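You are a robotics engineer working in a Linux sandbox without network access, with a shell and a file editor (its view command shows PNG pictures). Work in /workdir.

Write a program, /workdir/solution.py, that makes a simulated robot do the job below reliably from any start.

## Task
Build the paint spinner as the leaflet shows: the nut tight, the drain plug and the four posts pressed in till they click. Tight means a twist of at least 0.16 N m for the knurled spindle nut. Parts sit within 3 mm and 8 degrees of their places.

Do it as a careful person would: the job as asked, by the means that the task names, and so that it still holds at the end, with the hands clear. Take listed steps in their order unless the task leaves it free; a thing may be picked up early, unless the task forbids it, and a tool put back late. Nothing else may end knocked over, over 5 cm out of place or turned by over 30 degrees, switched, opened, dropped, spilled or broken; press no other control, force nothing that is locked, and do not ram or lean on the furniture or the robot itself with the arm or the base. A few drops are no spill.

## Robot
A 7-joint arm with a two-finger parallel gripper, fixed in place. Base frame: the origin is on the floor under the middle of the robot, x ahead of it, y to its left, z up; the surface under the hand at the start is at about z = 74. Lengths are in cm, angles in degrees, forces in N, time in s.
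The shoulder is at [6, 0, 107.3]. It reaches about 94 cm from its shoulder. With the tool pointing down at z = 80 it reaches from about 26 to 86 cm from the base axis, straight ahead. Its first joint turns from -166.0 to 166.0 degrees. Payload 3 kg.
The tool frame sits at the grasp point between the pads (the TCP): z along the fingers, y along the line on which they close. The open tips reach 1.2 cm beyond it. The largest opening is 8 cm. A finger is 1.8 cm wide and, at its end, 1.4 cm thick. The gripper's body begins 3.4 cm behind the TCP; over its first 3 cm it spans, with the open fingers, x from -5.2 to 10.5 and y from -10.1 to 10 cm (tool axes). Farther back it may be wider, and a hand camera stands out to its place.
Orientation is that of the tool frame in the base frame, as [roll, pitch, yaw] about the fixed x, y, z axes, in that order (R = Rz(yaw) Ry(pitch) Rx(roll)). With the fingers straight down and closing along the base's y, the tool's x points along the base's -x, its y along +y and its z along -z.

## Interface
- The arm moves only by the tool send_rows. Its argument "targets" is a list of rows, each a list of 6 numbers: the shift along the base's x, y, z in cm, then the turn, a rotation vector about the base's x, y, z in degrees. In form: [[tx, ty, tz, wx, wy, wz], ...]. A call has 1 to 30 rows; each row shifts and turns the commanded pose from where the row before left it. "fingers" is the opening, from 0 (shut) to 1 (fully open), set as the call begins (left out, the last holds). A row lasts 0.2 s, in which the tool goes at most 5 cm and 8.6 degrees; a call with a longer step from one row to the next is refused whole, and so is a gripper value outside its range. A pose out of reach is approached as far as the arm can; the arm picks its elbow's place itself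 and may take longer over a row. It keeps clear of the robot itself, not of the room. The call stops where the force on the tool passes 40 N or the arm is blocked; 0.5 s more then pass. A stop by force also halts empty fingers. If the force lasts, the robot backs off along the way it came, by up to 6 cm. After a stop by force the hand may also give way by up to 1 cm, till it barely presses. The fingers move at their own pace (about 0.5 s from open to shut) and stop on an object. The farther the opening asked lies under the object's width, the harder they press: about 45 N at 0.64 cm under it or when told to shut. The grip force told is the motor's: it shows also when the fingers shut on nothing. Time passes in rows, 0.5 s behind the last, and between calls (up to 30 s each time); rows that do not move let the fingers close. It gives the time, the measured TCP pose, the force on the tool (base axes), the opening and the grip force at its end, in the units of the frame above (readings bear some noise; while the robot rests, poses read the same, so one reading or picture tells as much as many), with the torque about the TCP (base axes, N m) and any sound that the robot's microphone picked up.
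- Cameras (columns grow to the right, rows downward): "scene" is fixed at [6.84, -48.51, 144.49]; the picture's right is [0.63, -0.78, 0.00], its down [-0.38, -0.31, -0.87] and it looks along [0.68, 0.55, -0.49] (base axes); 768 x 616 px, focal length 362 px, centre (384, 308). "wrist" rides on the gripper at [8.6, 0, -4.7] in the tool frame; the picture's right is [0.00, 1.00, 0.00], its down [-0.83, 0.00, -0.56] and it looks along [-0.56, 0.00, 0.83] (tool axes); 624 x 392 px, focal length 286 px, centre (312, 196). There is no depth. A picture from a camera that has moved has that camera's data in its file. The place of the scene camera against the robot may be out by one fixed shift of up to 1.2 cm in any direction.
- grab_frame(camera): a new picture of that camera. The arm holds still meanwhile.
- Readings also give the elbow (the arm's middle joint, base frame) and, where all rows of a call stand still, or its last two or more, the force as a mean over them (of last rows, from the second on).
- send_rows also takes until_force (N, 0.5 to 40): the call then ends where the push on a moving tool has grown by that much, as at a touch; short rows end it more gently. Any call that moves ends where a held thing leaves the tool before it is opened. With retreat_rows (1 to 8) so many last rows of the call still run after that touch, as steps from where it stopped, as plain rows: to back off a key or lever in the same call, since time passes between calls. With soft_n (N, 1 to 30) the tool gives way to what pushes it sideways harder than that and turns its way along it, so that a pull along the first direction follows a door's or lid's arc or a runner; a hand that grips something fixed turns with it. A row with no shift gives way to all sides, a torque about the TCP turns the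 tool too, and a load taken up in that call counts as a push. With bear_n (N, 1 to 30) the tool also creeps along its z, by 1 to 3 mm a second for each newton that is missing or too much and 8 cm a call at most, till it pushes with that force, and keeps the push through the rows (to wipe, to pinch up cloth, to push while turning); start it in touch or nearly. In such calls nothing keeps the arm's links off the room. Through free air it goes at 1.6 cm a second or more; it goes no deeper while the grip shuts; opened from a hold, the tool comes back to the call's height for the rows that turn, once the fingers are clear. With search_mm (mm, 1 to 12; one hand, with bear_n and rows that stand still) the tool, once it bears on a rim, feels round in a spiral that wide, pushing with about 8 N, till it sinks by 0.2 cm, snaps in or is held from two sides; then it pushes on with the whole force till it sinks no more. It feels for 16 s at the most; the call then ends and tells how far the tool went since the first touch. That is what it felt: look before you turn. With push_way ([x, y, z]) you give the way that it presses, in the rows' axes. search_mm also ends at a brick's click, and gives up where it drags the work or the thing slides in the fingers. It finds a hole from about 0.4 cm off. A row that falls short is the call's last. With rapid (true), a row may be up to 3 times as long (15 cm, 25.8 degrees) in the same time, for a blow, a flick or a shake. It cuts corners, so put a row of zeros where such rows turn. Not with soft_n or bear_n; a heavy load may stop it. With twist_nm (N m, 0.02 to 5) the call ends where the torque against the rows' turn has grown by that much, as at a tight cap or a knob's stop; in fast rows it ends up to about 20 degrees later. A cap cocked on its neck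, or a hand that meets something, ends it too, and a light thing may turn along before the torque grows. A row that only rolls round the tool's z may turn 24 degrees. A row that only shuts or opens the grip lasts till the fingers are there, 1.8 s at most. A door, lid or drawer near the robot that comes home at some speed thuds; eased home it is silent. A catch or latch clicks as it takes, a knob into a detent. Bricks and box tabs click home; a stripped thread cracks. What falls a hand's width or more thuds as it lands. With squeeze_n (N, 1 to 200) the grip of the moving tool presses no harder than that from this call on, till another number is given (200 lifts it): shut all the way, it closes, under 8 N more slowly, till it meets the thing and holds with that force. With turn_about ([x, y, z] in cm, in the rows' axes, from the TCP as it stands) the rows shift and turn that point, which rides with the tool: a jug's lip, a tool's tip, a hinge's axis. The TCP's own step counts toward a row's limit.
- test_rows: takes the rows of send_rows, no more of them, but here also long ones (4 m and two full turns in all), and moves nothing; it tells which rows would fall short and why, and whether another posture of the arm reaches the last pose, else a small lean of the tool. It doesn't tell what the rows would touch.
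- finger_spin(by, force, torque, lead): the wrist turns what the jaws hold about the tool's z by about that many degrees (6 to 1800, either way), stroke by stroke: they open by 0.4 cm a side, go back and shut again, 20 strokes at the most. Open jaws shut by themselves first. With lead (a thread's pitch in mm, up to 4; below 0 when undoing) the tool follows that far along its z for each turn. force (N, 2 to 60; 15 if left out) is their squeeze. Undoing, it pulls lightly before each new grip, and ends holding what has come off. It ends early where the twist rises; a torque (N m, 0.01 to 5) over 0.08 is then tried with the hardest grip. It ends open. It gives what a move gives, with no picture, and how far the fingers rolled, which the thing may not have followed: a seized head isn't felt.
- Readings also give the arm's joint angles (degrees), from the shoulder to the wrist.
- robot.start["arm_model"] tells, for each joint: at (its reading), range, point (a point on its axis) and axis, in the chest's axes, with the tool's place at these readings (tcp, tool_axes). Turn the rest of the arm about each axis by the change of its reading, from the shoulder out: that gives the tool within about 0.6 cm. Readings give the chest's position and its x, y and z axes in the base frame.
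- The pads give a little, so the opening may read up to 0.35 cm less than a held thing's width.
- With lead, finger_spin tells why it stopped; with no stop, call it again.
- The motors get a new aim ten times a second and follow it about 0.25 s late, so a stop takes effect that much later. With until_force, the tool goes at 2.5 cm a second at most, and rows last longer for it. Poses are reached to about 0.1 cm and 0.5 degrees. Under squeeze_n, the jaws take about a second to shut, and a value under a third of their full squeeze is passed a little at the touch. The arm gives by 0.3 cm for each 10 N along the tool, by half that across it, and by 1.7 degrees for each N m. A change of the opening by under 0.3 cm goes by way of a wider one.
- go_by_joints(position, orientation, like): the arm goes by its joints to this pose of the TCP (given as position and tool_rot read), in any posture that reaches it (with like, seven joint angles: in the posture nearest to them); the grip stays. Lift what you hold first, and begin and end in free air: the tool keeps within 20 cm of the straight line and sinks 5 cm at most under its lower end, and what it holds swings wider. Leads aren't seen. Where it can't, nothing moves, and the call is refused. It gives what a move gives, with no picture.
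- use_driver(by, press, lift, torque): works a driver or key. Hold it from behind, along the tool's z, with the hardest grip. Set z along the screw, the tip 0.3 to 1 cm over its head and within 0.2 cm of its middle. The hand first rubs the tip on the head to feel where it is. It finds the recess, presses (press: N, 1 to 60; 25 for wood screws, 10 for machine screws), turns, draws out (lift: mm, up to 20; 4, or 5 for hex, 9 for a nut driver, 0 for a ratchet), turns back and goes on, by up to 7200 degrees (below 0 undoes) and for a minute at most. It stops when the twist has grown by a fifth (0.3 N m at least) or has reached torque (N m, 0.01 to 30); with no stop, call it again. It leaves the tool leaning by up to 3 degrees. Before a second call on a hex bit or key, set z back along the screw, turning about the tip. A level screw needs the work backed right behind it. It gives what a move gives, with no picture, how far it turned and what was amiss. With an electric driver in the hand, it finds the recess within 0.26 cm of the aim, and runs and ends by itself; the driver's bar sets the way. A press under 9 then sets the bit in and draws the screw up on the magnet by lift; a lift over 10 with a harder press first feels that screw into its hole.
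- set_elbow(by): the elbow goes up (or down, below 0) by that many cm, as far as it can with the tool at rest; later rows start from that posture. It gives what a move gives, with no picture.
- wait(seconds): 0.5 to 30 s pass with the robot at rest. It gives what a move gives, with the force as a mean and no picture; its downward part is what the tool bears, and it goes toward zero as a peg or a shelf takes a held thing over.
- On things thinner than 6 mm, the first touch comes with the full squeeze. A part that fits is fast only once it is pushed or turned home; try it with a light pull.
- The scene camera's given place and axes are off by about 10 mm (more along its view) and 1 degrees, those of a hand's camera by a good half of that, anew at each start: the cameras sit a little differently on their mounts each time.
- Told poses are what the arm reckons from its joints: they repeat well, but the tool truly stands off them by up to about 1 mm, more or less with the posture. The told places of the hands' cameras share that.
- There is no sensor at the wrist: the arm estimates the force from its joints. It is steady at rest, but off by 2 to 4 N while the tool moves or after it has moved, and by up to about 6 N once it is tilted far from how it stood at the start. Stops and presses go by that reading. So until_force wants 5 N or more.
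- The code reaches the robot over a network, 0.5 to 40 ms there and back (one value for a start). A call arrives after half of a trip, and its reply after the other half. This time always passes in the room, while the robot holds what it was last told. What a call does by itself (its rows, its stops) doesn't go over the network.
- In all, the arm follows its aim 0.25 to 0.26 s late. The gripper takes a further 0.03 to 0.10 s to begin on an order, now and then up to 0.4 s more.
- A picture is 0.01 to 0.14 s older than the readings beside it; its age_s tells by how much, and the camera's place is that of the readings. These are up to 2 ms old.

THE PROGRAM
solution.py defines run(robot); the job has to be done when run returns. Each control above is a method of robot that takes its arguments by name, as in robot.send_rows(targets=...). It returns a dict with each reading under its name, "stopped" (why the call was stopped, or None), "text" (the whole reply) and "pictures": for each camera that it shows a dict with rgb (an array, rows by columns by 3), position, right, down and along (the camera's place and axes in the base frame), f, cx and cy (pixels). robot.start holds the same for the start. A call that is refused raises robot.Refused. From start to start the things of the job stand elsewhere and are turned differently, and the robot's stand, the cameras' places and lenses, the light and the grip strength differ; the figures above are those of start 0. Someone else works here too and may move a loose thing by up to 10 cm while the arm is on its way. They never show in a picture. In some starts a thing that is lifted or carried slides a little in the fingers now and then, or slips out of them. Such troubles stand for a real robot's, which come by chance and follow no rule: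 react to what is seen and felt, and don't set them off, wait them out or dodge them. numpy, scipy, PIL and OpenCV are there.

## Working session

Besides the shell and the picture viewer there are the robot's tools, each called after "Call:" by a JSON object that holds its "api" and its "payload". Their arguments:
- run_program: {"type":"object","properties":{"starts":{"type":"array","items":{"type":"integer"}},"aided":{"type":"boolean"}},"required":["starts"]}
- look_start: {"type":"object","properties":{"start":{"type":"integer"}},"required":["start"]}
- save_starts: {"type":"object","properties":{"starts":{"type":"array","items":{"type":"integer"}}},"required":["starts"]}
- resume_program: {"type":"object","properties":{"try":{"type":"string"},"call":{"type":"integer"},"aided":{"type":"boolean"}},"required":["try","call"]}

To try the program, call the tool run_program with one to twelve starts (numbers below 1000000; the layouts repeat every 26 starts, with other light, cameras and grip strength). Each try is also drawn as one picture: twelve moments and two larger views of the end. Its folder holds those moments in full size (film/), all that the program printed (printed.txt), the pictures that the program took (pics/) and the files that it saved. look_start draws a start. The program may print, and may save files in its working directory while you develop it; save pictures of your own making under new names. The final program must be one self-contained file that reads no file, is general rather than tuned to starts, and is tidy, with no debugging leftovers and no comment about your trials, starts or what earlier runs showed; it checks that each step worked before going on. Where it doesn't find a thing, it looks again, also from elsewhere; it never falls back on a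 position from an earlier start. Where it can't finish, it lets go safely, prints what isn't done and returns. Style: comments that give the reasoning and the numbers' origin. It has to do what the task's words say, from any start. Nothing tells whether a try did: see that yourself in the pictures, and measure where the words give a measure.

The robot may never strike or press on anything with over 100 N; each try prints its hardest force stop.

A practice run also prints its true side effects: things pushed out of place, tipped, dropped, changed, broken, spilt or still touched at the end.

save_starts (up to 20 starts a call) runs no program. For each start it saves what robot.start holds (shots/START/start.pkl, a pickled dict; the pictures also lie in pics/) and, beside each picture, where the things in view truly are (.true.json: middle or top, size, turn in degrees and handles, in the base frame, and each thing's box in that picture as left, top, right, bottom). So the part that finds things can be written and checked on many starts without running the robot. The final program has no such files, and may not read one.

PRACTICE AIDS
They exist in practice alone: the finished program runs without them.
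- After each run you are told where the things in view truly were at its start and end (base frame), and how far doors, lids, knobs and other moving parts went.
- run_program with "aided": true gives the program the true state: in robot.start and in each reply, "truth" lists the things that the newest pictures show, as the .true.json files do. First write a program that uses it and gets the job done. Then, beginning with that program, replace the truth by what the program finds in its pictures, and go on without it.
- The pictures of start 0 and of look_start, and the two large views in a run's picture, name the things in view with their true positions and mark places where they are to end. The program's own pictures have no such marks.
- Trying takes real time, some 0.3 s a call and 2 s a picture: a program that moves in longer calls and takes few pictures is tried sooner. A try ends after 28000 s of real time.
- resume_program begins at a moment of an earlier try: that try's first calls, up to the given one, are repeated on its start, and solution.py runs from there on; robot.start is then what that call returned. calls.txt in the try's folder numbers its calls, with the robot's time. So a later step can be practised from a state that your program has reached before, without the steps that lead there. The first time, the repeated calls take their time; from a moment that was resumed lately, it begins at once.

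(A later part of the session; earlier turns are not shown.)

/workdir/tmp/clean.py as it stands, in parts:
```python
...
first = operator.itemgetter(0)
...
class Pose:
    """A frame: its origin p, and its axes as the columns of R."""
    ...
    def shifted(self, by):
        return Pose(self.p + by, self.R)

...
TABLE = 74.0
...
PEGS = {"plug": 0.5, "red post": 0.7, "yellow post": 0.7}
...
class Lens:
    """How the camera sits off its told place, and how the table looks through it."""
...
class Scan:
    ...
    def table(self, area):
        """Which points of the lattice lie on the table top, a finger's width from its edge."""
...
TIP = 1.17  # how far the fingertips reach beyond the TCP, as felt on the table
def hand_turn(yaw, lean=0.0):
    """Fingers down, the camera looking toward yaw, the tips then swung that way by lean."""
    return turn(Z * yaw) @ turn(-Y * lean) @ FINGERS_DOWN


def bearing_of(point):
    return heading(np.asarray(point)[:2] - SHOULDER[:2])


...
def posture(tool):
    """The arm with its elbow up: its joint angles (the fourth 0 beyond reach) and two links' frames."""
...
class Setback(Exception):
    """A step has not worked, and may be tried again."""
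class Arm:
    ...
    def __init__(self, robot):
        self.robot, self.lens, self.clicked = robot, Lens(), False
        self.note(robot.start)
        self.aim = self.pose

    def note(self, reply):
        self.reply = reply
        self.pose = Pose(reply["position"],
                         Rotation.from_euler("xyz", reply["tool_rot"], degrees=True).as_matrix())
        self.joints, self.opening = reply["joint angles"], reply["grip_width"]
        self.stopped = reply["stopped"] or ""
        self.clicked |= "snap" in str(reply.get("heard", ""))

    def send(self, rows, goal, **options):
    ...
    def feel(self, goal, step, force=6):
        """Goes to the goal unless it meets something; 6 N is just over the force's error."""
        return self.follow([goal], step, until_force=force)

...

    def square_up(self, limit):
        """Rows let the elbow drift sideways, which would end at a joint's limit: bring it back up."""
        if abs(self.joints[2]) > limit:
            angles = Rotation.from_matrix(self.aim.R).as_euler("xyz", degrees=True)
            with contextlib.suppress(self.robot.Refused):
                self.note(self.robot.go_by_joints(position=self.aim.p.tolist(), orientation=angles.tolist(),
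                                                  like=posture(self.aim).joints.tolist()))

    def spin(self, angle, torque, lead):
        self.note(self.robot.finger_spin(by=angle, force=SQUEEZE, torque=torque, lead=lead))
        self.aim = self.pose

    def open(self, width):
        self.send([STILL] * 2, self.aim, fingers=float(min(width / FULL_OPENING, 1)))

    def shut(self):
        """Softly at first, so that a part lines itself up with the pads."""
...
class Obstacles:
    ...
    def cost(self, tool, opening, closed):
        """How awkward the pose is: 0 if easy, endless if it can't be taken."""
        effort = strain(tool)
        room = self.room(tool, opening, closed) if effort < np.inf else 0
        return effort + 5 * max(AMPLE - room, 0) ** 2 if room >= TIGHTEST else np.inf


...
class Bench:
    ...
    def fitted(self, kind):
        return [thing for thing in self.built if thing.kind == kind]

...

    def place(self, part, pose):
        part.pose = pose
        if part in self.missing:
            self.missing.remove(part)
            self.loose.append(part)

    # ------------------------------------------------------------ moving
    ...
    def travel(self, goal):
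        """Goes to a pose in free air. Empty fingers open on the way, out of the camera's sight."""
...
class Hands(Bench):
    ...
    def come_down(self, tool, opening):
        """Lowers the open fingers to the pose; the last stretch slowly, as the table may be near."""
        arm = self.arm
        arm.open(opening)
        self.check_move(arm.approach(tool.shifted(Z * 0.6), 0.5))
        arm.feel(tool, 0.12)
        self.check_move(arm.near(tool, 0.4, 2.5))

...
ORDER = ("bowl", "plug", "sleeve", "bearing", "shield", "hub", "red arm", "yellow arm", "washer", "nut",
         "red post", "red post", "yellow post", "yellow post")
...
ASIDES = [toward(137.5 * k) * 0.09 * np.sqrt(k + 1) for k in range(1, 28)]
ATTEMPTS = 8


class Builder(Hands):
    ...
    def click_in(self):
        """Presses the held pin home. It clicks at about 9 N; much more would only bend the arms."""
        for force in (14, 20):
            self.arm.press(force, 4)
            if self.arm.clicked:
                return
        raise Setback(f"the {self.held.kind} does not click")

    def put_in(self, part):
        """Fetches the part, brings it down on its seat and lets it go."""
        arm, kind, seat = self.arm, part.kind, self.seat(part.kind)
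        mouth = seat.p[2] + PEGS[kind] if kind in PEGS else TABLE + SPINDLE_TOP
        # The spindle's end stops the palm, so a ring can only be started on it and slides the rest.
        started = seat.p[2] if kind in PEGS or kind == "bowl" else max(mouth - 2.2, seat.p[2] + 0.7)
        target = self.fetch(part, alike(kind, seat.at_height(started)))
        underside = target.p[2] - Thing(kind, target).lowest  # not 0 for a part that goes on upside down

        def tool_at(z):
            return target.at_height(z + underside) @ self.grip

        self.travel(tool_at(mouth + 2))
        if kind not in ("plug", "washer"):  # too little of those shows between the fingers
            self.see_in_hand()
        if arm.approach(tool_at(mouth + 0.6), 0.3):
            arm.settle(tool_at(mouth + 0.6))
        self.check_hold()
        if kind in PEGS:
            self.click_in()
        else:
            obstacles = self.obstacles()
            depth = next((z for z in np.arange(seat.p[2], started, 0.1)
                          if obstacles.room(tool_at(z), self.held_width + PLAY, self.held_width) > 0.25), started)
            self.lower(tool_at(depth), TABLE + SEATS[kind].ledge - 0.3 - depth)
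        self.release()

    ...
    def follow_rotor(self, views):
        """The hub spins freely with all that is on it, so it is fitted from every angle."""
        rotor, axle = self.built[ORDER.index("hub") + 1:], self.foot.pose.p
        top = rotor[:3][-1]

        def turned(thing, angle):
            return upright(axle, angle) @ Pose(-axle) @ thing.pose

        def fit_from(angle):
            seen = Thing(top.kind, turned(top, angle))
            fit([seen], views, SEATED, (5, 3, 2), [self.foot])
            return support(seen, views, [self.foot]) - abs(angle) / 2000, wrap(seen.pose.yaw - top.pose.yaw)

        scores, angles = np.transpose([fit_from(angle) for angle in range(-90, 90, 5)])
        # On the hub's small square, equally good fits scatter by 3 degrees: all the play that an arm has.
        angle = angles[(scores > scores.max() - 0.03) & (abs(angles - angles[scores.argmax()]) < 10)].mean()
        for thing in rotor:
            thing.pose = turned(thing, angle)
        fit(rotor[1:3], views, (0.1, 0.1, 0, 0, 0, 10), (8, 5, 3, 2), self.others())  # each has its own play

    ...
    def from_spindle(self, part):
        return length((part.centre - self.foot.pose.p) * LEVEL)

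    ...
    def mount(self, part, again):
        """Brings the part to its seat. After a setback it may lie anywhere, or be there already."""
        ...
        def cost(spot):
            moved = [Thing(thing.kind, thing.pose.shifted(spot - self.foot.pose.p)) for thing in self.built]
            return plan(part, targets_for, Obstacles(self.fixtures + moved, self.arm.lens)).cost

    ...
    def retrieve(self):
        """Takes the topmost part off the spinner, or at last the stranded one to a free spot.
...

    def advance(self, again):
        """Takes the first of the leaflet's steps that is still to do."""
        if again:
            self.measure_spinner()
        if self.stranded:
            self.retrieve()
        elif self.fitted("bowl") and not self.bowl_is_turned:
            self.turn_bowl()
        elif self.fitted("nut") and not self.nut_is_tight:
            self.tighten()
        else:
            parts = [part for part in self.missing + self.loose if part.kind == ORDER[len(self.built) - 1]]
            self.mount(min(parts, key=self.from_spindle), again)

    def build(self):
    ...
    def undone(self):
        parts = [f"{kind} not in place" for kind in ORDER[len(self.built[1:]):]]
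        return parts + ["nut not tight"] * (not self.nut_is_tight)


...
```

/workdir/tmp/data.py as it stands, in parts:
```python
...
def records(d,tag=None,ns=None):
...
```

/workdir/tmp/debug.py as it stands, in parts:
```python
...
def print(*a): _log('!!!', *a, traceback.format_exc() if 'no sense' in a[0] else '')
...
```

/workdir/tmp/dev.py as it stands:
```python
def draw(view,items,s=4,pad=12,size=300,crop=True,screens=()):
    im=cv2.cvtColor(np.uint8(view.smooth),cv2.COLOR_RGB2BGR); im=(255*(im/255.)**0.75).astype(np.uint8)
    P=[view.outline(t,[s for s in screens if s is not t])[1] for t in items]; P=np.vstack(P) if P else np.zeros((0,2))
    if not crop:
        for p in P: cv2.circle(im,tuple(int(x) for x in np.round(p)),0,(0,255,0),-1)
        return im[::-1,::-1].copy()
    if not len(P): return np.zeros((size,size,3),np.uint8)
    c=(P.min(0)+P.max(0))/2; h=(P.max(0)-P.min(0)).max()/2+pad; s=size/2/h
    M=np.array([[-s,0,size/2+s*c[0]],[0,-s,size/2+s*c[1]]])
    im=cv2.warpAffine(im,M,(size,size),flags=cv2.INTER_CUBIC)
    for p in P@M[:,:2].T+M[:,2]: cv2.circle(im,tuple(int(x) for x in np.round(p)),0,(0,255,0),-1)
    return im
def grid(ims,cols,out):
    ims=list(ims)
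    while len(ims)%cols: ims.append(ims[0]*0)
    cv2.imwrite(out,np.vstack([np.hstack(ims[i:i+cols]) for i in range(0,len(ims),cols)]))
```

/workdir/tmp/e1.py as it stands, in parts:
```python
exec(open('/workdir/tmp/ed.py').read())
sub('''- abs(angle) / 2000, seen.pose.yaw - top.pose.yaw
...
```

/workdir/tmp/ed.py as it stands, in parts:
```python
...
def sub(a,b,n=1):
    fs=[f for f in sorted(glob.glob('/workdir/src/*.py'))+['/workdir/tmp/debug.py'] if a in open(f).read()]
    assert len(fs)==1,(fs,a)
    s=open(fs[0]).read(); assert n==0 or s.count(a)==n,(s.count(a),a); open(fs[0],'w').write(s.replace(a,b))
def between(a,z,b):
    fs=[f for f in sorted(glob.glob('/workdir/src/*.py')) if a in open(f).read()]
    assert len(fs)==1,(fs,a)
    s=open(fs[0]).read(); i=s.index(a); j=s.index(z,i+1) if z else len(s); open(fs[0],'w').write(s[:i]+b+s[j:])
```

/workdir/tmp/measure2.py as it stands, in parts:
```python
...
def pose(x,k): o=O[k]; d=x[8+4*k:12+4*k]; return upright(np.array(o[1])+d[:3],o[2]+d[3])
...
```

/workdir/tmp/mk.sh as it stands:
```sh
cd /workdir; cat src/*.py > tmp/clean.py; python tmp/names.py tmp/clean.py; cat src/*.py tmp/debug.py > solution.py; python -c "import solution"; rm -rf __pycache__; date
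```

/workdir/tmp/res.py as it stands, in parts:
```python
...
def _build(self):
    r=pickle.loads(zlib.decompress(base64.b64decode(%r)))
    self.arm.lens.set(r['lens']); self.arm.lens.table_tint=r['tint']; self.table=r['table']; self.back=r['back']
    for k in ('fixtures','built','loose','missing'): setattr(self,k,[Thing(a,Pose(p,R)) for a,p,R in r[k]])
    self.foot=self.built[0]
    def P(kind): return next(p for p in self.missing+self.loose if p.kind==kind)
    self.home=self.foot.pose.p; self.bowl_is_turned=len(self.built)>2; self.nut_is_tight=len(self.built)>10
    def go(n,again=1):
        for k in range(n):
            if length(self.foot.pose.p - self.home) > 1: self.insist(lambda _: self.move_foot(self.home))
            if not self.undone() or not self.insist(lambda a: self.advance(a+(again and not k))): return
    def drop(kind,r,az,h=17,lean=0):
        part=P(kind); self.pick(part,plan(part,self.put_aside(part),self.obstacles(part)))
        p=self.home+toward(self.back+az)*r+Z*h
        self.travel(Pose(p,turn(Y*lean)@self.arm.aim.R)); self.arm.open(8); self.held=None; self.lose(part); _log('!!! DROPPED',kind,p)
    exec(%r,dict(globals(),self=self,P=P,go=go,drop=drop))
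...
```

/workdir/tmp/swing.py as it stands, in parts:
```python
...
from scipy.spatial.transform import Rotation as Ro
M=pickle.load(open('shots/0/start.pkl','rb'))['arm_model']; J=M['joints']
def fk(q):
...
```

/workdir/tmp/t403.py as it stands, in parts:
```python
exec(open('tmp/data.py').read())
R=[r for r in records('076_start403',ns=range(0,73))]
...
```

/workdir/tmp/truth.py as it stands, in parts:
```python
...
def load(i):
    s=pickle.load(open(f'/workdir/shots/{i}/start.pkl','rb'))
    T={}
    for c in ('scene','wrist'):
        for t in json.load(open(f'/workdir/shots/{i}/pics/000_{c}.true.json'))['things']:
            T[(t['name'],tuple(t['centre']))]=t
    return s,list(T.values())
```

```bash
cd /workdir && python -c "
import pickle; M=pickle.load(open('shots/0/start.pkl','rb'))['arm_model']; print(str(M)[:350], '...', str(M)[-250:])"; grep -h " pop" runs/020_start8/io.txt runs/064_start205/io.txt | cut -c1-200; grep -h -B3 -A3 " pop" runs/020_start8/out.txt | cut -c1-170; grep -h "snap" runs/*/io.txt | sed 's/.*measured one//' | sort | uniq -c | sort -rn | cut -c1-260 | head -8
```

```text
{'at': [38.72, -9.39, 0.62, 130.91, 0.13, 58.44, 39.3], 'range': [[-164.0, 164.0], [-99.0, 99.0], [-164.0, 164.0], [6.0, 174.0], [-164.0, 164.0], [-33.0, 179.0], [-209.0, 119.0]], 'point': [[6.0, 0.0, 0.0], [6.0, 0.0, 0.0], [1.98, -3.22, 31.18], [8.27, 1.94, 32.52], [36.94, 25.4, 19.48], [36.94, 25.4, 19.48], [43.76, 30.98, 8.78]], 'axis': [[0.0, 0 ... 99, 0.5396, -0.5228], [-0.633, 0.7742, 0.0001], [0.0004, 0.0005, -1.0]], 'slides': [False, False, False, False, False, False, False], 'tcp': [43.76, 30.98, -1.22], 'tool_axes': [[-1.0, 0.0005, -0.0004], [0.0005, 1.0, 0.0005], [0.0004, 0.0005, -1.0]]}
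538 send_r {'targets': ([0.0, 0.0, 2.0, 0.0, 0.0, 0.0], 7), 'until_force': 15} -> 963.7 [60.87, 38.17, 91.3] [180.0, -0.1, 179.8] F [-0.6, -0.8, 0.7] T [-0.08, 0.01, -0.19] w 1.41 20.9 j [44, 31, -10,
1676 send_r {'targets': ([0.0, 0.0, 2.0, 0.0, 0.0, 0.0], 7), 'until_force': 15} -> 2823.0 [77.18, 18.33, 91.14] [179.9, 0.1, -179.9] F [0.6, -0.3, 0.1] T [0.05, -0.01, -0.08] w 1.44 19.2 j [15, 43, -1
1711 send_r {'targets': ([0.0, 0.0, 2.0, 0.0, 0.0, 0.0], 7), 'until_force': 15} -> 2884.5 [69.63, 9.95, 91.06] [-180.0, 0.0, -179.7] F [-0.2, 0.4, -1.1] T [0.02, 0.02, -0.07] w 1.44 19.5 j [13, 27, -5
1746 send_r {'targets': ([0.0, 0.0, 2.0, 0.0, 0.0, 0.0], 7), 'until_force': 15} -> 2944.6 [69.05, 25.99, 91.12] [-179.9, 0.0, 179.7] F [1.3, -1.7, -0.3] T [0.24, 0.13, -0.02] w 1.44 19.0 j [24, 33, -2
 524   inspected yellow post true [61.0, 38.2, 88.1] err [-0.08  0.01  0.3 ] tilt 0/0
 524   pick yellow post cost 0.0 lean 0/0 play 1.8 at [60.92 38.21 89.35]
 527     confirm support 0.45 yellow post true [61.0, 38.2, 88.1] err [-0.09  0.09  0.3 ] tilt 0/0
 538     ~ send_rows [60.87, 38.17, 91.3] F [-0.6, -0.8, 0.7] w 1.41 pop  
 540   grip: held yellow post true [61.0, 38.0, 90.6] err [-0.12 -0.    0.2 ] tilt 0/0 | seen-held (tool) [ 0.5  -0.01 -0.25] 1.2
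 542   ~ send_rows [60.82, 38.18, 88.82] F [-1.4, 0.2, 2.7] w 1.41 snap  stopped in row 3: it sank and bears again, or is held from two sides; the commanded pose is now t
 543   grip: held yellow post true [61.0, 38.2, 87.7] err [-0.16 -0.02  0.17] tilt 1/3 | seen-held (tool) [-0.59  0.08  0.46] 1.1
    819  snap
```

```bash
cd /workdir && sed -i "s/J=M\['joints'\]/J=[dict(at=a,point=p,axis=x) for a,p,x in zip(M['at'],M['point'],M['axis'])]/" tmp/swing.py && python tmp/swing.py; grep -v support runs/077_start420/out.txt | sed 's/ \+/ /g' | cut -c1-120 | awk '($1>=76 && $1<=135) || ($1>=660 && $1<=1110)' | grep -v "LOSE\|set_down\|seek\|twist" | head -70
```

```text
3073 [0.26 0.58 1.42] 86 16
10.7 65.0 64.0 077_start418 579 [-58.  47.  65. 118.  26.  14.  50.] [ -1.  24.   1. 112.  82.  42.  21.]
8.0 54.0 53.0 061_start184 555 [ -51.   57.   54.  109.   51.   16. -153.] [  -7.   39.    1.  106.   92.   46. -166.]
5.3 56.0 57.0 060_start172 488 [ 18.  40. -56.  97.  43.  61.  10.] [-28.  25.   1.  99.   5.  51.  31.]
5.1 43.0 96.0 076_start406 637 [-61.  46.  43. 116. -31.   7. -24.] [-14.  32.   0. 112.  65.  19. -93.]
4.9 54.0 125.0 076_start404 309 [-54.  10.  54. 162.  68.  -7. -74.] [-36.   8.   9. 164. -57.  -8.  26.]
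3.5 54.0 53.0 064_start210 583 [ 64.  25. -54. 126. -18.  28. -18.] [ 13.  16.  -1. 124. -48.  39.   1.]
3.4 54.0 52.0 067_start241 802 [ -28.   24.   54.  130.    9.   25. -124.] [  24.   15.    2.  127.   42.   32. -146.]
2.9 13.0 92.0 077_start417 536 [ 47.  35. -13. 124.  17.  -7.   1.] [ 25.  35.  -1. 115. -75.   1.  79.]
2.6 48.0 48.0 076_start406 3 [-11. -45. -48. 154. -36.  64.  29.] [-59. -31.  -1. 157.  -1.  54.   1.]
2.5 14.0 85.0 064_start209 531 [ 47.  35. -14. 124.  10.  -7.   7.] [ 25.  35.  -1. 115. -75.   2.  79.]
10 2513 [0.23 0.72]
20 445 [0.56 1.74]
30 30 [1.06 1.96]
40 15 [1.56 2.58]
50 8 [2.66 8.  ]
60 1 [10.75 10.75]
 86 inspected yellow arm [ 70.91 -13.58 75.03] tilt 38
 86 bring_out red post
 86 shift red post
 86 pick red post cost 0.1 lean 2/2 play 1.8 at [82.12 20.28 77.3 ]
 114 inspected red post [49.92 36.76 76.44] tilt 179
 114 mount bowl 0
 114 pick bowl cost 0.0 lean 0/0 play 1.8 at [61.37 55.12 77.6 ]
 119 ~ send_rows [61.35, 55.06, 80.06] F [-1.6, 1.1, 0.4] w 2.13 stopped in row 11: the force on the tool changed by as 
 120 ~ send_rows [61.39, 55.11, 80.06] F [-0.3, 1.0, 0.7] w 2.13 stopped in row 3: the force on the tool changed by as m
 120 !!! Setback: the hand did not get through (stopped in row 3: the force on the tool changed by as much as was asked;
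 670 mount red post 0
 685 inspected red post [48.44 35.22 74.47] tilt 90
 685 shift red post
 685 pick red post cost 10.7 lean 0/90 play 1.8 at [47.57 34.33 75.35]
 711 inspected red post [52.15 42.79 74.48] tilt 90
 711 shift red post
 711 pick red post cost 10.4 lean 5/85 play 1.8 at [51.2 41.98 75.42]
 742 inspected red post [43.66 42.49 74.51] tilt 91
 742 shift red post
 742 pick red post cost 10.6 lean 2/89 play 1.8 at [44.61 43.3 75.39]
 769 inspected red post [47.35 49.73 74.43] tilt 91
 769 shift red post
 769 nudge red post
 793 inspected red post [44. 51.49 74.56] tilt 91
 793 !!! Setback: no grip brings the red post to its place. 
 802 mount red post 1
 811 inspected red post [ 42.21 -12.11 76.05] tilt 0
 811 pick red post cost 0.5 lean 2/2 play 1.8 at [ 42.21 -12.11 77.3 ]
 823 ~ send_rows [44.03, 2.96, 83.52] F [0.1, 1.0, -0.2] w 0.0 stopped in row 10: the held thing left the tool; the comm
 824 !!! Setback: the red post slipped out of the fingers. 
 833 mount red post 2
 847 inspected red post [43.46 -2.95 74.65] tilt 92
 847 shift red post
 847 pick red post cost 10.3 lean 15/77 play 1.8 at [42.84 -1.86 75.54]
 875 inspected red post [ 55.41 -15.69 74.53] tilt 90
 875 shift red post
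 875 pick red post cost 10.4 lean 5/85 play 1.8 at [ 56.6 -16.09 75.42]
 901 inspected red post [ 55.83 -24.53 74.53] tilt 90
 901 shift red post
 901 pick red post cost 10.4 lean 5/85 play 1.8 at [ 57.01 -24.95 75.42]
 926 inspected red post [ 55.65 -32.89 74.58] tilt 90
 926 pick red post cost 3.3 lean 25/65 play 1.8 at [ 56.61 -33.69 75.62]
 946 ~ send_rows [68.78, 26.99, 88.46] F [-1.2, 0.7, 5.2] w 1.38 snap stopped in row 3: it sank and bears again, or is h
 955 sits red post [68.95 26.18 87.75] tilt 0 | foot [68.83 18.04] red arm [68.78 18.02 86. ] tilt 0 yellow arm [68.71 1
 955 mount red post 0
 964 inspected red post [43.74 50.8 74.57] tilt 91
 964 shift red post
 964 pick red post cost 10.5 lean 5/86 play 1.8 at [44.15 51.98 75.42]
 988 inspected red post [41.31 59.17 74.47] tilt 91
 988 shift red post
 988 pick red post cost 10.7 lean 0/91 play 1.8 at [41.94 60.24 75.35]
1013 inspected red post [60.44 43.76 74.52] tilt 91
1013 shift red post
1013 pick red post cost 10.5 lean 5/86 play 1.8 at [61.39 44.59 75.42]
1037 inspected red post [55.72 50.88 74.5 ] tilt 91
1037 shift red post
1037 pick red post cost 10.7 lean 0/91 play 1.8 at [56.68 51.68 75.35]
1063 inspected red post [49.73 58.06 74.5 ] tilt 91
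1063 !!! Setback: no grip brings the red post to its place. 
1072 mount red post 1
1081 inspected red post [49.75 58.06 74.53] tilt 91
1081 shift red post
1081 pick red post cost 10.4 lean 5/86 play 1.8 at [50.37 59.15 75.42]
1094 ~ send_rows [41.18, 36.16, 81.54] F [-0.1, 0.2, -0.3] w 0.0 stopped in row 5: the held thing left the tool; the com
1095 !!! Setback: the red post slipped out of the fingers. 
1104 mount red post 2
```

```bash
cd /workdir && sed 's/ \+/ /g' runs/077_start420/out.txt | cut -c1-130 | awk '$1<=300' | grep -v "set_down\|twist\|~ send" | head -40; grep -h "^ *[0-9]* lens" runs/07[67]*/out.txt | cut -c1-60 | tr '\n' ' '
```

```text
 0 survey 0
 41 find_foot support 0.85 foot [68.8 18.09 81.45] tilt 0
 75 lens [-0.26 -0.03 0.73 -0.42 -0.01 -0.36] missing [] cpu 28
 75 foot [68.8 18.09 81.45] tilt 0
 75 yellow arm [ 70.85 -13.54 75.2 ] tilt 39
 75 make_room 0
 86 inspected yellow arm [ 70.91 -13.58 75.03] tilt 38
 86 bring_out red post
 86 shift red post
 86 pick red post cost 0.1 lean 2/2 play 1.8 at [82.12 20.28 77.3 ]
 90 confirm support 0.92 red post [82.05 20.25 76.05] tilt 0
 114 inspected red post [49.92 36.76 76.44] tilt 179
 114 mount bowl 0
 114 pick bowl cost 0.0 lean 0/0 play 1.8 at [61.37 55.12 77.6 ]
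 117 confirm support 0.84 bowl [68.83 46.12 76.52] tilt 0
 120 !!! Setback: the hand did not get through (stopped in row 3: the force on the tool changed by as much as was asked; the comma
 141 mount bowl 1
 149 inspected bowl [72.52 50.05 76.52] tilt 0
 149 pick bowl cost 0.0 lean 0/0 play 1.8 at [61.39 54.1 77.6 ]
 176 sits support 0.90 bowl [68.78 18.15 78.44] tilt 0
 176 sits bowl [68.78 18.15 78.44] tilt 0 | foot [68.82 18.08]
 176 turn_bowl
 186 find_drain support 0.96 drain [61.37 12.38 76.22] tilt 0
 206 find_drain support 0.90 drain [59.34 17.71 76.22] tilt 0
 206 mount plug 0
 206 pick plug cost 0.4 lean 10/10 play 1.8 at [ 79.87 -20.49 76.84]
 210 confirm support 0.94 plug [ 79.93 -20.71 75.35] tilt 0
 217 LOSE check_hold plug [ 79.84 -20.54 77.42] tilt 0
 217 !!! Setback: the plug slipped out of the fingers. 
 225 mount plug 1
 234 find_drain support 0.91 drain [59.34 17.69 76.22] tilt 0
 234 seek plug
 251 inspected plug [ 79.86 -20.66 75.14] tilt 0
 251 pick plug cost 0.4 lean 10/10 play 1.8 at [ 79.85 -20.72 76.63]
 256 confirm support 0.79 plug [ 79.88 -20.55 75.14] tilt 0
 278 sits plug [59.53 17.69 77.3 ] tilt 0 | foot [69. 18.08]
 278 mount sleeve 0
 278 pick sleeve cost 0.1 lean 0/0 play 1.8 at [48.81 13.25 75.35]
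 281 confirm support 0.92 sleeve [48.8 13.18 74.75] tilt 0
  69 lens [-0.2   0.15 -0.16 -0.1   0.2  -0.06] missing [] c   68 lens [ 0.37 -0.49  0.78  0.03 -0.43  0.54] missing [] c   72 lens [-1.13 -0.22 -0.4  -0.3  -0.28  0.18] missing [] c   68 lens [ 0.64 -0.28  0.74 -0.21 -0.47  0.22] missing [] c   75 lens [ 0.55 -0.26  0.31 -0.13 -0.01 -0.09] missing [] c   71 lens [ 0.69  0.15  0.77  0.09  0.19 -0.14] missing [] c   78 lens [ 0.23 -0.24  0.14  0.89 -0.67 -0.03] missing [] c   77 lens [-0.08 -0.5  -1.09  0.37 -0.12 -0.52] missing [] c   70 lens [ 0.05  0.21  0.85  0.18 -0.64 -0.61] missing [] c   71 lens [-0.45  0.27 -0.2   0.35  0.6  -0.14] missing [] c   71 lens [ 0.5   0.09 -0.22  0.57 -0.11 -0.06] missing [] c   69 lens [ 0.28 -0.2   0.67 -0.58 -0.14  0.45] missing [] c   72 lens [ 0.16 -0.92 -0.28  0.48 -0.41 -0.25] missing [] c   77 lens [-0.13 -0.5  -0.32  0.13  0.37 -0.07] missing [] c   70 lens [ 0.18 -0.15  0.49 -0.11  0.07 -0.09] missing [] c   72 lens [ 0.54 -0.18  0.01  0.2   0.59 -0.18] missing [] c   70 lens [-0.11  0.28 -1.43 -0.09  1.13  0.15] missing [] c   72 lens [ 0.18  0.08 -0.6   0.31  0.29  0.17] missing [] c   75 lens [ 0.18 -0.03 -1.1   0.21  0.35  0.03] missing [] c   71 lens [-0.28 -0.16 -1.95  0.48 -0.6  -0.89] missing [] c   75 lens [-0.26 -0.03  0.73 -0.42 -0.01 -0.36] missing [] c   76 lens [-0.1  -0.58  0.24  0.15 -0.15  0.07] missing [] c   71 lens [ 0.69 -0.36 -0.07  0.32 -0.26  0.16] missing [] c   67 lens [-0.42 -0.16 -1.97 -0.01 -0.02  0.06] missing [] c 
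```

```bash
cd /workdir && python - <<'E'
exec(open('tmp/ed.py').read())
between("    def square_up(self, limit):","    def spin(",'''    def square_up(self, limit):
        """Rows let the elbow drift sideways, which would end at a joint's limit: bring it back up.

        By the arm model, the hand swings out by 10 cm in a step of 60 degrees, but by just 1 cm in one of 20.
        """
        if abs(self.joints[2]) < limit:
            return
        goal, angles = posture(self.aim).joints, Rotation.from_matrix(self.aim.R).as_euler("xyz", degrees=True)
        for _ in range(int(max(abs(goal - self.joints)) / 20) + 1):
            change = goal - self.joints
            like = self.joints + change * 20 / max(*abs(change), 20)
            with contextlib.suppress(self.robot.Refused):
                self.note(self.robot.go_by_joints(position=self.aim.p.tolist(), orientation=angles.tolist(),
                                                  like=like.tolist()))

''')
sub('''        self.robot, self.lens, self.clicked = robot, Lens(), False
''','''        self.robot, self.lens = robot, Lens()
        self.clicked, self.pins_home = False, 0  # by ear: a pin snaps as it goes home, and pops as it comes loose
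''')
sub('''        self.clicked |= "snap" in str(reply.get("heard", ""))
''','''        heard = str(reply.get("heard", ""))
        self.clicked |= "snap" in heard
        self.pins_home += heard.count("snap") - heard.count("pop")
''')
sub('''        rotor, axle = self.built[ORDER.index("hub") + 1:], self.foot.pose.p
        top = rotor[:3][-1]
''','''        rotor = [part for part in self.built if part.kind in ORDER[ORDER.index("hub"):]]
        top, axle = rotor[:3][-1], self.foot.pose.p
''')
sub('''    def put_in(self, part):
''','''    def pins(self):
        return [part for part in self.built if part.kind in PEGS]

    def has_loose_pin(self):
        return self.arm.pins_home < len(self.pins())

    def press_pins(self):
        """Bears on each pin with the shut fingers, till the one that has come loose clicks or proves gone."""
        arm = self.arm
        for pin in self.pins()[::-1]:
            top, obstacles = pin.pose.p + Z * (pin.shape.height + TIP), self.obstacles(pin)
            tools = (Pose(top, hand_turn(bearing_of(top) + yaw)) for yaw in (0, 45, -45, 90))
            tool = next((tool for tool in tools if obstacles.cost(tool, 0, 0) < np.inf), None)
            if tool:
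                self.travel(tool.shifted(Z * 6))
                self.come_down(tool.shifted(Z), 0)
                if arm.feel(tool.shifted(-Z * 1.5), 0.1, CLICK_FORCES[0]):
                    self.built.remove(pin)
                    self.missing.append(pin)
                arm.clicked = False
                if not self.has_loose_pin():
                    return
        raise Setback("a pin has come loose, and does not click again")

    def put_in(self, part):
''')
sub('''        """Presses the held pin home. It clicks at about 9 N; much more would only bend the arms."""
        for force in (14, 20):
''','''        """Presses the held pin home."""
        for force in CLICK_FORCES:
''')
sub('''ATTEMPTS = 8
''','''CLICK_FORCES = (14, 20)  # a pin clicks at about 9 N; much more would only bend the arms
ATTEMPTS = 8
''')
sub('''            self.retrieve()
        elif self.fitted("bowl") and not''','''            self.retrieve()
        elif self.has_loose_pin():
            self.press_pins()
        elif self.fitted("bowl") and not''')
sub('''            parts = [part for part in self.missing + self.loose if part.kind == ORDER[len(self.built) - 1]]
            self.mount(min(parts, key=self.from_spindle), again)
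''','''            self.mount(self.unmounted()[0], again)
''')
sub('''    def advance(self, again):
''','''    def unmounted(self):
        """The parts still to go on, in the leaflet's order; of two alike, the nearer one first."""
        return sorted(self.missing + self.loose, key=lambda part: (ORDER.index(part.kind), self.from_spindle(part)))

    def advance(self, again):
''')
sub('''        parts = [f"{kind} not in place" for kind in ORDER[len(self.built[1:]):]]
        return parts + ["nut not tight"] * (not self.nut_is_tight)
''','''        parts = [f"{part.kind} not in place" for part in self.unmounted()]
        return parts + ["nut not tight"] * (not self.nut_is_tight) + ["a pin not clicked home"] * self.has_loose_pin()
''')
sub('''    def place(self, part, pose):
        part.pose = pose
''','''    def place(self, part, pose):
        """Notes where the part is. Within the 0.35 cm to which pictures tell heights, it lies on the table."""
        part.pose = pose
        if part.lowest < TABLE + 0.35:
            part.pose = pose.shifted(Z * (TABLE - part.lowest))
''')
E
sed -i 's/^    self.home=self.foot.pose.p; /    self.arm.pins_home=len(self.pins()); self.home=self.foot.pose.p; /' tmp/res.py; sed -n 50,97p src/c_parts.py; python tmp/res.py 077_start418 599 'self.arm.pins_home-=1; go(4,0)'; awk 'length>120' tmp/clean.py; sed -n '597,600p' runs/077_start418/calls.txt | cut -c1-100
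```

```text
    "leaflet": Shape(GREY, KNOWN - 1).block((14.85, 21), 0, 0.3, low=0, wall=0),
}
# The rack is part of one wooden stand; these are its other pieces, in the rack's frame.
STAND = [("rest", upright((-5.5, -9.3, 0), 90)), ("rest", upright((5.5, -9.3, 0), 90)),
         ("block", upright((-1.05, -26.0, 0)))]


class Thing:
    """Something of a known kind at a known pose."""

    def __init__(self, kind, pose=Pose()):
        self.kind, self.shape, self.pose = kind, SHAPES[kind], pose

    @property
    def centre(self):
        return self.pose.out(Z * self.shape.height / 2)

    @property
    def lowest(self):
        return self.pose.out(np.vstack(self.shape.corners))[:, 2].min()

    @property
    def is_level(self):
        return abs(wrap(self.pose.tilt, 180)) < 10

    @property
    def lean(self):
        """How far it is tilted from a lie in which it would stay by itself."""
        return abs(wrap(self.pose.tilt, 180 if self.kind == "washer" else 90))

    @property
    def is_on_edge(self):
        return self.centre[2] - self.lowest > max(2.3, self.shape.height)

    def put(self, centre, R):
        self.pose = Pose(centre - R[:, 2] * self.shape.height / 2, R)
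        return self


def sockets(arm):
    """The poses of the posts in an arm's two holes."""
    return [arm.pose @ Pose((x, 0, arm.shape.height - PEGS["red post"])) for x in (-ARM_HOLE, ARM_HOLE)]


def is_flat_washer(part):
    return part.kind == "washer" and part.is_level


undefined: [] unused: []
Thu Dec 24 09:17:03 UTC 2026
597 1164.4 s send_rows
598 1165.1 s send_rows
599 1165.2 s grab_frame
600 1167.5 s send_rows
```

Call:
{"api": "resume_program", "payload": {"try": "077_start418", "call": 599}}

```text
start 418: the program ran to its end; ended at 1735 s after 214 calls; force stops 2, the hardest at 49 N; side effects: none; picture: runs/078_start418/film.png
truly, at the start (base frame, cm): splash bowl middle [70.4, 52.8, 76.5], turned 58.0 degrees; spacer sleeve middle [39.2, -5.4, 74.7], turned 20.0 degrees; ball bearing middle [52.1, -28.8, 74.5], turned 89.0 degrees; paint shield middle [85.4, -20.0, 74.6], turned 43.0 degrees; spinner hub middle [70.5, -38.8, 75.6], turned -89.0 degrees; wide washer middle [76.4, -22.3, 74.1], turned -98.0 degrees; red spinner arm middle [71.3, -6.0, 75.8], turned -3.0 degrees; yellow spinner arm middle [68.6, -13.4, 75.5], turned 6.0 degrees; drain plug middle [59.7, -1.0, 75.3], turned -28.0 degrees; red canvas post middle [54.9, 15.0, 76.0], turned 138.0 degrees; red canvas post middle [43.0, 0.1, 76.0], turned 61.0 degrees; yellow canvas post middle [41.5, 9.0, 75.6], turned -77.0 degrees; yellow canvas post middle [54.8, 1.6, 74.7], turned -86.0 degrees; knurled spindle nut middle [62.4, -22.4, 74.7], turned -84.0 degrees; cast spinner foot middle [69.0, 18.0, 81.4], turned -90.0 degrees
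truly, at the end (base frame, cm): splash bowl middle [68.9, 18.4, 78.5], turned -91.0 degrees; spacer sleeve middle [68.9, 18.5, 80.9], turned -73.0 degrees; paint shield middle [68.9, 18.5, 83.3], turned -109.0 degrees; spinner hub middle [68.9, 18.5, 85.6], turned -127.0 degrees; wide washer middle [68.9, 18.5, 87.3], turned -107.0 degrees; red spinner arm middle [68.9, 18.6, 86.0], turned 51.0 degrees; yellow spinner arm middle [68.9, 18.5, 86.8], turned -34.0 degrees; drain plug middle [59.5, 18.5, 77.3], turned 62.0 degrees; red canvas post middle [53.4, 48.6, 76.0], turned 149.0 degrees; red canvas post middle [62.0, 16.2, 77.2], turned 60.0 degrees; yellow canvas post middle [34.2, 12.9, 74.8], turned -46.0 degrees; yellow canvas post middle [71.7, 12.4, 77.2], turned 164.0 degrees; knurled spindle nut middle [48.6, 34.2, 74.7], turned 136.0 degrees; cast spinner foot middle [68.9, 18.5, 81.4], turned -91.0 degrees
```

```bash
cd /workdir; sed 's/ \+/ /g' runs/078_start418/out.txt | cut -c1-150 | head -16; head -22 runs/078_start418/io.txt | cut -c1-215
```

```text
 9 mount yellow post 0
 9 seek yellow post
 27 inspected yellow post [72.94 22.38 77.28] tilt 79
 27 retrieve
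 34 shift red post
 34 pick red post cost 0.0 lean 0/0 play 1.8 at [65.81 21.84 89. ]
 38 confirm support 0.14 red post [65.72 21.86 87.75] tilt 0
 38 LOSE confirm red post [65.81 21.84 87.75] tilt 0
 38 !!! Setback: the red post has moved. 
 45 retrieve
 45 seek red post
 48 LOSE look yellow post [41.55 8.97 75.65] tilt 0
 64 inspected red post [63.29 26.23 77.18] tilt 90
 64 shift red post
 64 nudge red post
 64 !!! Setback: the fingers can't get at the red post. 
1 send_r {'targets': ([0.0, 0.0, 5.71, 0.0, 0.0, 0.0], 3)} -> 1166.1 [36.48, 10.9, 81.47] [175.8, 16.7, -128.8] F [-2.2, -1.2, -0.7] T [0.18, -0.3, 0.06] w 7.99 0.1 j [-62, 16, 71, 174, 3, -9, -48]  
2 send_r {'targets': ([28.76, 6.33, 10.93, -8.96, 9.55, -25.99], 11), 'fingers': 1.0} -> 1168.8 [65.27, 17.27, 92.33] [176.9, 3.8, -154.9] F [0.5, -1.7, 0.6] T [0.16, -0.18, 0.13] w 7.99 0.2 j [-7, 22, 23, 114, -8, 
3 go_by_ {} -> 1170.1 [65.25, 17.35, 92.41] [177.3, 3.9, -154.8] F [-0.6, -0.2, 0.4] T [0.05, -0.31, -0.01] w 7.99 0.1 j [12, 21, 4, 115, 3, 41, -12]  
4 go_by_ {} -> 1170.9 [65.26, 17.28, 92.38] [177.4, 3.9, -154.8] F [1.5, -1.8, -0.4] T [0.12, -0.1, 0.01] w 7.99 0.0 j [16, 21, 0, 115, 5, 42, -13]  
5 send_r {'targets': ([11.74, 1.57, 4.54, -4.09, 2.77, -10.57], 4), 'fingers': 1.0} -> 1172.2 [76.93, 18.82, 96.95] [-179.8, 0.0, -165.3] F [-0.3, -0.2, -0.8] T [-0.03, -0.25, 0.01] w 7.99 0.1 j [17, 39, -3, 76, 2, 
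6 send_r {'targets': ([0.0, 0.0, 0.0, 0.0, 0.0, 0.0], 2), 'fingers': 0.0} -> 1175.6 [76.94, 18.79, 96.95] [-179.8, 0.1, -165.2] F [-0.7, -0.4, -1.1] T [-0.06, -0.3, 0.05] w 0.0 0.1 j [17, 39, -3, 76, 2, 65, -1]  
7 send_r {'targets': ([0.0, 0.0, -4.4, 0.0, 0.0, 0.0], 9), 'until_force': 6} -> 1177.9 [76.98, 18.84, 92.54] [-179.8, 0.0, -165.2] F [-0.5, -1.5, 1.0] T [0.04, -0.15, 0.07] w 0.0 0.0 j [17, 42, -3, 78, 2, 60, -1]  
8 send_r {'targets': ([0.0, 0.0, -0.6, 0.0, 0.0, 0.0], 5), 'until_force': 6} -> 1179.4 [76.97, 18.83, 91.95] [-179.8, 0.1, -165.2] F [0.0, -0.9, 0.8] T [-0.01, -0.09, -0.01] w 0.0 0.0 j [17, 42, -3, 78, 2, 59, -1]  
9 send_r {'targets': ([0.0, 0.0, -2.5, 0.0, 0.0, 0.0], 26), 'until_force': 14} -> 1185.1 [76.99, 18.8, 89.29] [-179.8, 0.0, -165.2] F [-1.6, -2.1, 0.8] T [0.31, -0.32, 0.02] w 0.0 0.1 j [17, 44, -3, 79, 2, 57, -1]  
10 send_r {'targets': ([0.0, 0.0, 0.58, 0.0, 0.0, 0.0], 1)} -> 1185.9 [77.01, 18.81, 89.89] [-179.8, 0.1, -165.2] F [-0.5, -1.7, -0.2] T [0.28, -0.15, 0.02] w 0.0 0.0 j [17, 44, -3, 79, 2, 57, -1]  
11 send_r {'targets': ([-3.29, 3.31, 5.19, 3.47, 10.82, -59.68], 10), 'fingers': 1.0} -> 1188.5 [73.69, 22.13, 95.11] [-179.7, -10.1, 134.5] F [0.2, -0.6, -0.2] T [-0.01, -0.17, 0.03] w 7.99 0.0 j [22, 40, -8, 78, 1
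13 send_r {'targets': ([-1.22, -4.51, 0.0, -0.99, 0.27, 59.99], 10), 'fingers': 1.0} -> 1191.0 [72.47, 17.63, 95.09] [179.9, -9.9, -165.0] F [0.2, -0.9, 0.2] T [0.11, -0.18, -0.1] w 7.99 0.1 j [18, 38, -4, 80, 2, 72
15 send_r {'targets': ([3.29, -3.31, 0.0, -0.73, -0.72, 59.99], 10), 'fingers': 1.0} -> 1193.8 [75.75, 14.25, 95.11] [179.9, -9.9, -105.1] F [-1.0, -0.8, 0.8] T [0.09, -0.34, -0.05] w 7.99 0.1 j [12, 39, 3, 78, -11,
17 send_r {'targets': ([-2.9, 7.4, -2.83, -0.0, -0.0, 4.07], 3), 'fingers': 1.0} -> 1205.9 [72.84, 21.67, 92.32] [-179.9, -10.0, -101.0] F [-0.3, -2.7, 0.5] T [0.27, -0.22, -0.06] w 7.99 0.0 j [16, 39, 5, 82, -13, 6
18 send_r {'targets': ([-0.0, -0.0, -1.41, -0.0, -0.0, -0.0], 1)} -> 1206.6 [72.88, 21.72, 90.98] [-180.0, -9.8, -101.0] F [0.6, -2.1, 0.8] T [0.19, -0.08, 0.0] w 7.99 0.2 j [16, 40, 5, 83, -13, 63, -52]  
20 send_r {'targets': ([0.0, 0.0, 0.0, 0.0, 0.0, 0.0], 1)} -> 1207.5 [72.86, 21.71, 90.9] [-180.0, -9.9, -101.0] F [1.4, -1.4, 0.2] T [0.11, -0.04, -0.01] w 7.99 0.1 j [16, 40, 5, 83, -13, 63, -52]  
21 send_r {'targets': ([1.18, 1.49, 0.02, -6.1, 7.59, -54.4], 10), 'fingers': 1.0} -> 1210.0 [74.03, 23.24, 90.9] [179.3, -18.7, -155.5] F [-0.1, -0.7, -1.0] T [0.14, -0.19, 0.05] w 7.99 0.1 j [20, 58, -1, 50, 0, 91
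22 send_r {'targets': ([0.12, 0.15, 0.0, -1.43, 0.93, -5.28], 1), 'fingers': 1.0} -> 1210.7 [74.15, 23.34, 91.01] [-180.0, -19.7, -161.1] F [-0.5, -1.6, -0.5] T [0.1, -0.21, -0.07] w 7.99 0.1 j [20, 60, -2, 45, 1, 9
24 send_r {'targets': ([0.0, 0.0, 0.33, 0.0, 0.0, 0.0], 1)} -> 1211.5 [74.15, 23.32, 91.28] [-180.0, -19.8, -161.0] F [-1.8, -2.0, 0.0] T [0.13, -0.43, -0.05] w 7.99 0.1 j [20, 60, -2, 45, 1, 95, 0]  
25 send_r {'targets': ([-2.97, 1.45, 3.3, -1.14, -10.96, -54.17], 10), 'fingers': 1.0} -> 1214.0 [71.16, 24.77, 94.57] [-179.4, -10.1, 144.1] F [1.4, 0.6, -0.6] T [-0.1, 0.06, 0.14] w 7.99 0.1 j [24, 37, -7, 82, 13,
26 send_r {'targets': ([-0.3, 0.14, 0.0, 0.45, -0.42, -5.51], 1), 'fingers': 1.0} -> 1214.8 [70.91, 24.92, 94.51] [-179.9, -10.1, 138.7] F [0.2, -0.4, 2.1] T [0.02, -0.17, 0.05] w 7.99 0.1 j [25, 36, -8, 84, 15, 66,
28 send_r {'targets': ([0.0, 0.0, 1.77, 0.0, 0.0, 0.0], 1)} -> 1216.8 [70.91, 24.93, 96.32] [180.0, -10.0, 138.8] F [0.7, -2.2, -0.7] T [0.31, -0.13, 0.08] w 7.99 0.1 j [25, 35, -8, 83, 14, 68, 53]  
```

```bash
cd /workdir && grep -n "pop\|thud\|snap\|passed" runs/078_start418/io.txt | cut -c1-160 | head; cat > tmp/t418.py <<'E'
exec(open('tmp/data.py').read())
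ims=[]
for r in records('078_start418',ns=(12,14,16,19)):
    im=cv2.cvtColor(np.uint8(r.view.smooth),cv2.COLOR_RGB2BGR)[::-1,::-1].copy(); cv2.putText(im,str(r.n),(5,20),0,.6,(255,255,255),2); ims.append(im)
cv2.imwrite('tmp/v418.png',np.vstack([np.hstack(ims[k:k+2]) for k in (0,2)]))
E
python tmp/t418.py
```

```text
80:116 send_r {'targets': ([0.0, 0.0, 2.0, 0.0, 0.0, 0.0], 7), 'until_force': 15} -> 1376.0 [75.24, 34.79, 91.1] [180.0, -0.1, -179.7] F [-1.3, -0.4, -1.3] T [0
```

View /workdir/tmp/v418.png

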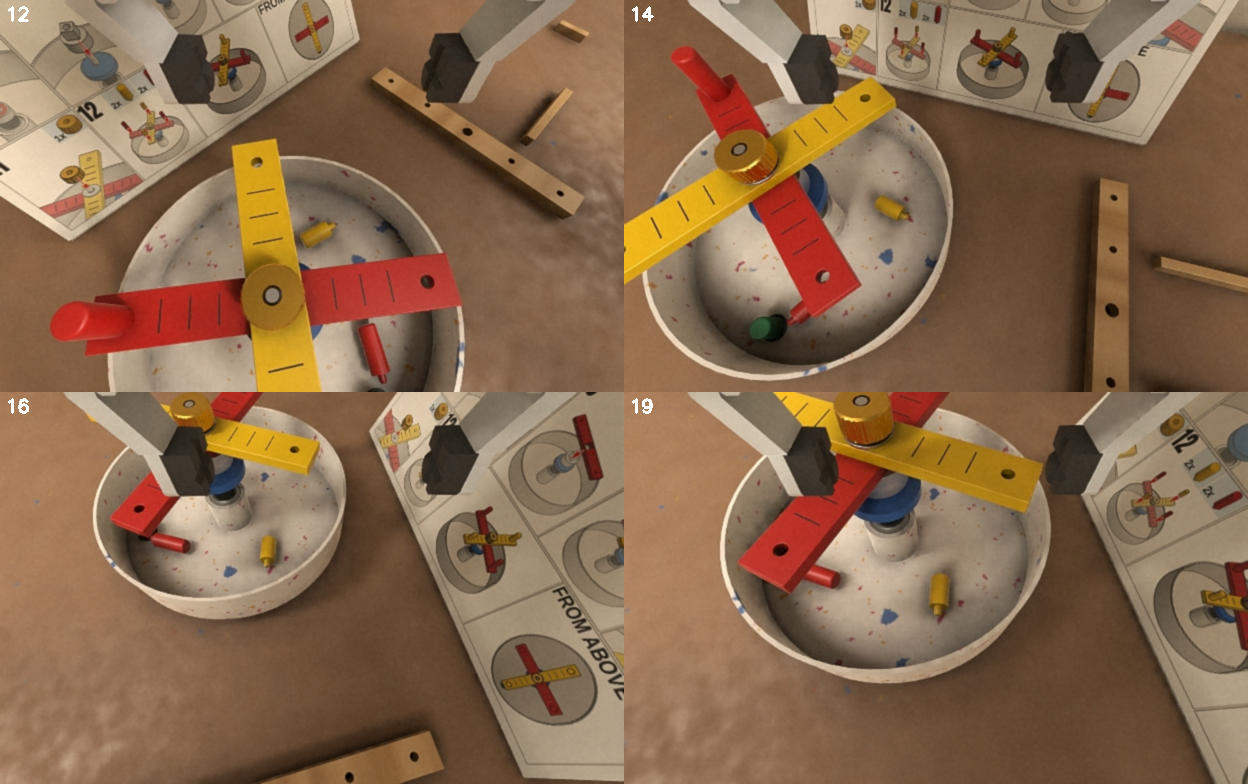

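```bash
cd /workdir && ls runs/078_start418/film | head -3; ls runs/078_start418/pics | head -4; python - <<'E'
import cv2,glob
f=sorted(glob.glob('/workdir/runs/078_start418/film/*'))[0]; im=cv2.imread(f); print(f,im.shape); cv2.imwrite('/workdir/tmp/v.png',cv2.resize(im[150:480,100:560],None,fx=1.6,fy=1.6))
E
```

```text
00_0s.png
01_33s.png
02_83s.png
654_wrist.json
654_wrist.png
667_wrist.json
667_wrist.png
/workdir/runs/078_start418/film/00_0s.png (400, 640, 3)
```

View /workdir/tmp/v.png

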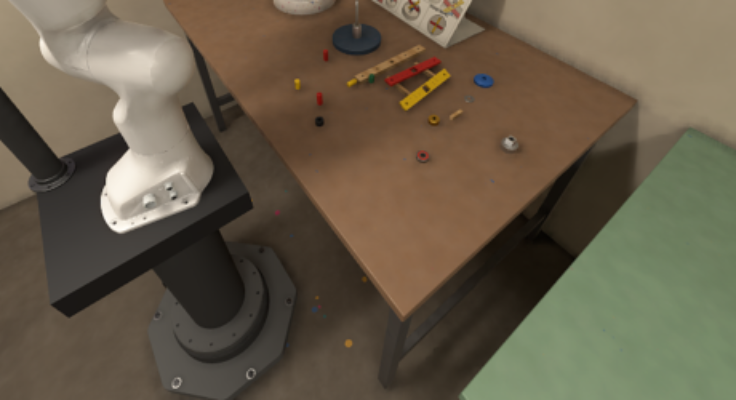

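```bash
cd /workdir && python tmp/res.py 077_start418 599 'self.arm.follow([self.arm.aim.shifted(Z*20)])'
```

```text
undefined: [] unused: []
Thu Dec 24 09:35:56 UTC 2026
```

Call:
{"api": "resume_program", "payload": {"try": "077_start418", "call": 599}}

```text
start 418: the program ran to its end; ended at 1178 s after 15 calls; force stops 0; side effects: spin foot was pushed out of place; picture: runs/079_start418/film.png
truly, at the start (base frame, cm): splash bowl middle [70.4, 52.8, 76.5], turned 58.0 degrees; spacer sleeve middle [39.2, -5.4, 74.7], turned 20.0 degrees; ball bearing middle [52.1, -28.8, 74.5], turned 89.0 degrees; paint shield middle [85.4, -20.0, 74.6], turned 43.0 degrees; spinner hub middle [70.5, -38.8, 75.6], turned -89.0 degrees; wide washer middle [76.4, -22.3, 74.1], turned -98.0 degrees; red spinner arm middle [71.3, -6.0, 75.8], turned -3.0 degrees; yellow spinner arm middle [68.6, -13.4, 75.5], turned 6.0 degrees; drain plug middle [59.7, -1.0, 75.3], turned -28.0 degrees; red canvas post middle [54.9, 15.0, 76.0], turned 138.0 degrees; red canvas post middle [43.0, 0.1, 76.0], turned 61.0 degrees; yellow canvas post middle [41.5, 9.0, 75.6], turned -77.0 degrees; yellow canvas post middle [54.8, 1.6, 74.7], turned -86.0 degrees; knurled spindle nut middle [62.4, -22.4, 74.7], turned -84.0 degrees; cast spinner foot middle [69.0, 18.0, 81.4], turned -90.0 degrees
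truly, at the end (base frame, cm): splash bowl middle [70.2, 28.4, 78.5], turned -91.0 degrees; spacer sleeve middle [70.1, 28.5, 80.9], turned -73.0 degrees; ball bearing middle [70.1, 28.5, 82.2], turned 86.0 degrees; paint shield middle [70.1, 28.6, 83.3], turned -110.0 degrees; spinner hub middle [70.2, 28.6, 85.6], turned -127.0 degrees; wide washer middle [70.2, 28.5, 87.3], turned -107.0 degrees; red spinner arm middle [70.2, 28.6, 86.0], turned 52.0 degrees; yellow spinner arm middle [70.2, 28.6, 86.8], turned -34.0 degrees; red canvas post middle [75.1, 34.9, 87.7], turned 109.0 degrees; yellow canvas post middle [34.2, 12.9, 74.8], turned -46.0 degrees; yellow canvas post middle [72.9, 22.3, 77.2], turned 164.0 degrees; knurled spindle nut middle [70.2, 28.5, 88.2], turned -65.0 degrees; cast spinner foot middle [70.2, 28.5, 81.4], turned -92.0 degrees
```

```bash
cd /workdir; python tmp/res.py 077_start418 537 '
self.measure_spinner()
post=self.fitted("red post")[0]; arm=self.arm
tool=Pose(post.pose.p+Z*3.3,hand_turn(20)); self.travel(tool.shifted(Z*6)); self.come_down(tool,3.5); arm.shut()
for k in range(12):
    arm.follow([arm.aim.shifted(Z*.1)])
    if self.has_loose_pin(): break
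arm.open(3); _log("!!! LOOSENED",k)
go(5,0)'
```

```text
undefined: [] unused: []
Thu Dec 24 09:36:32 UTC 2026
```

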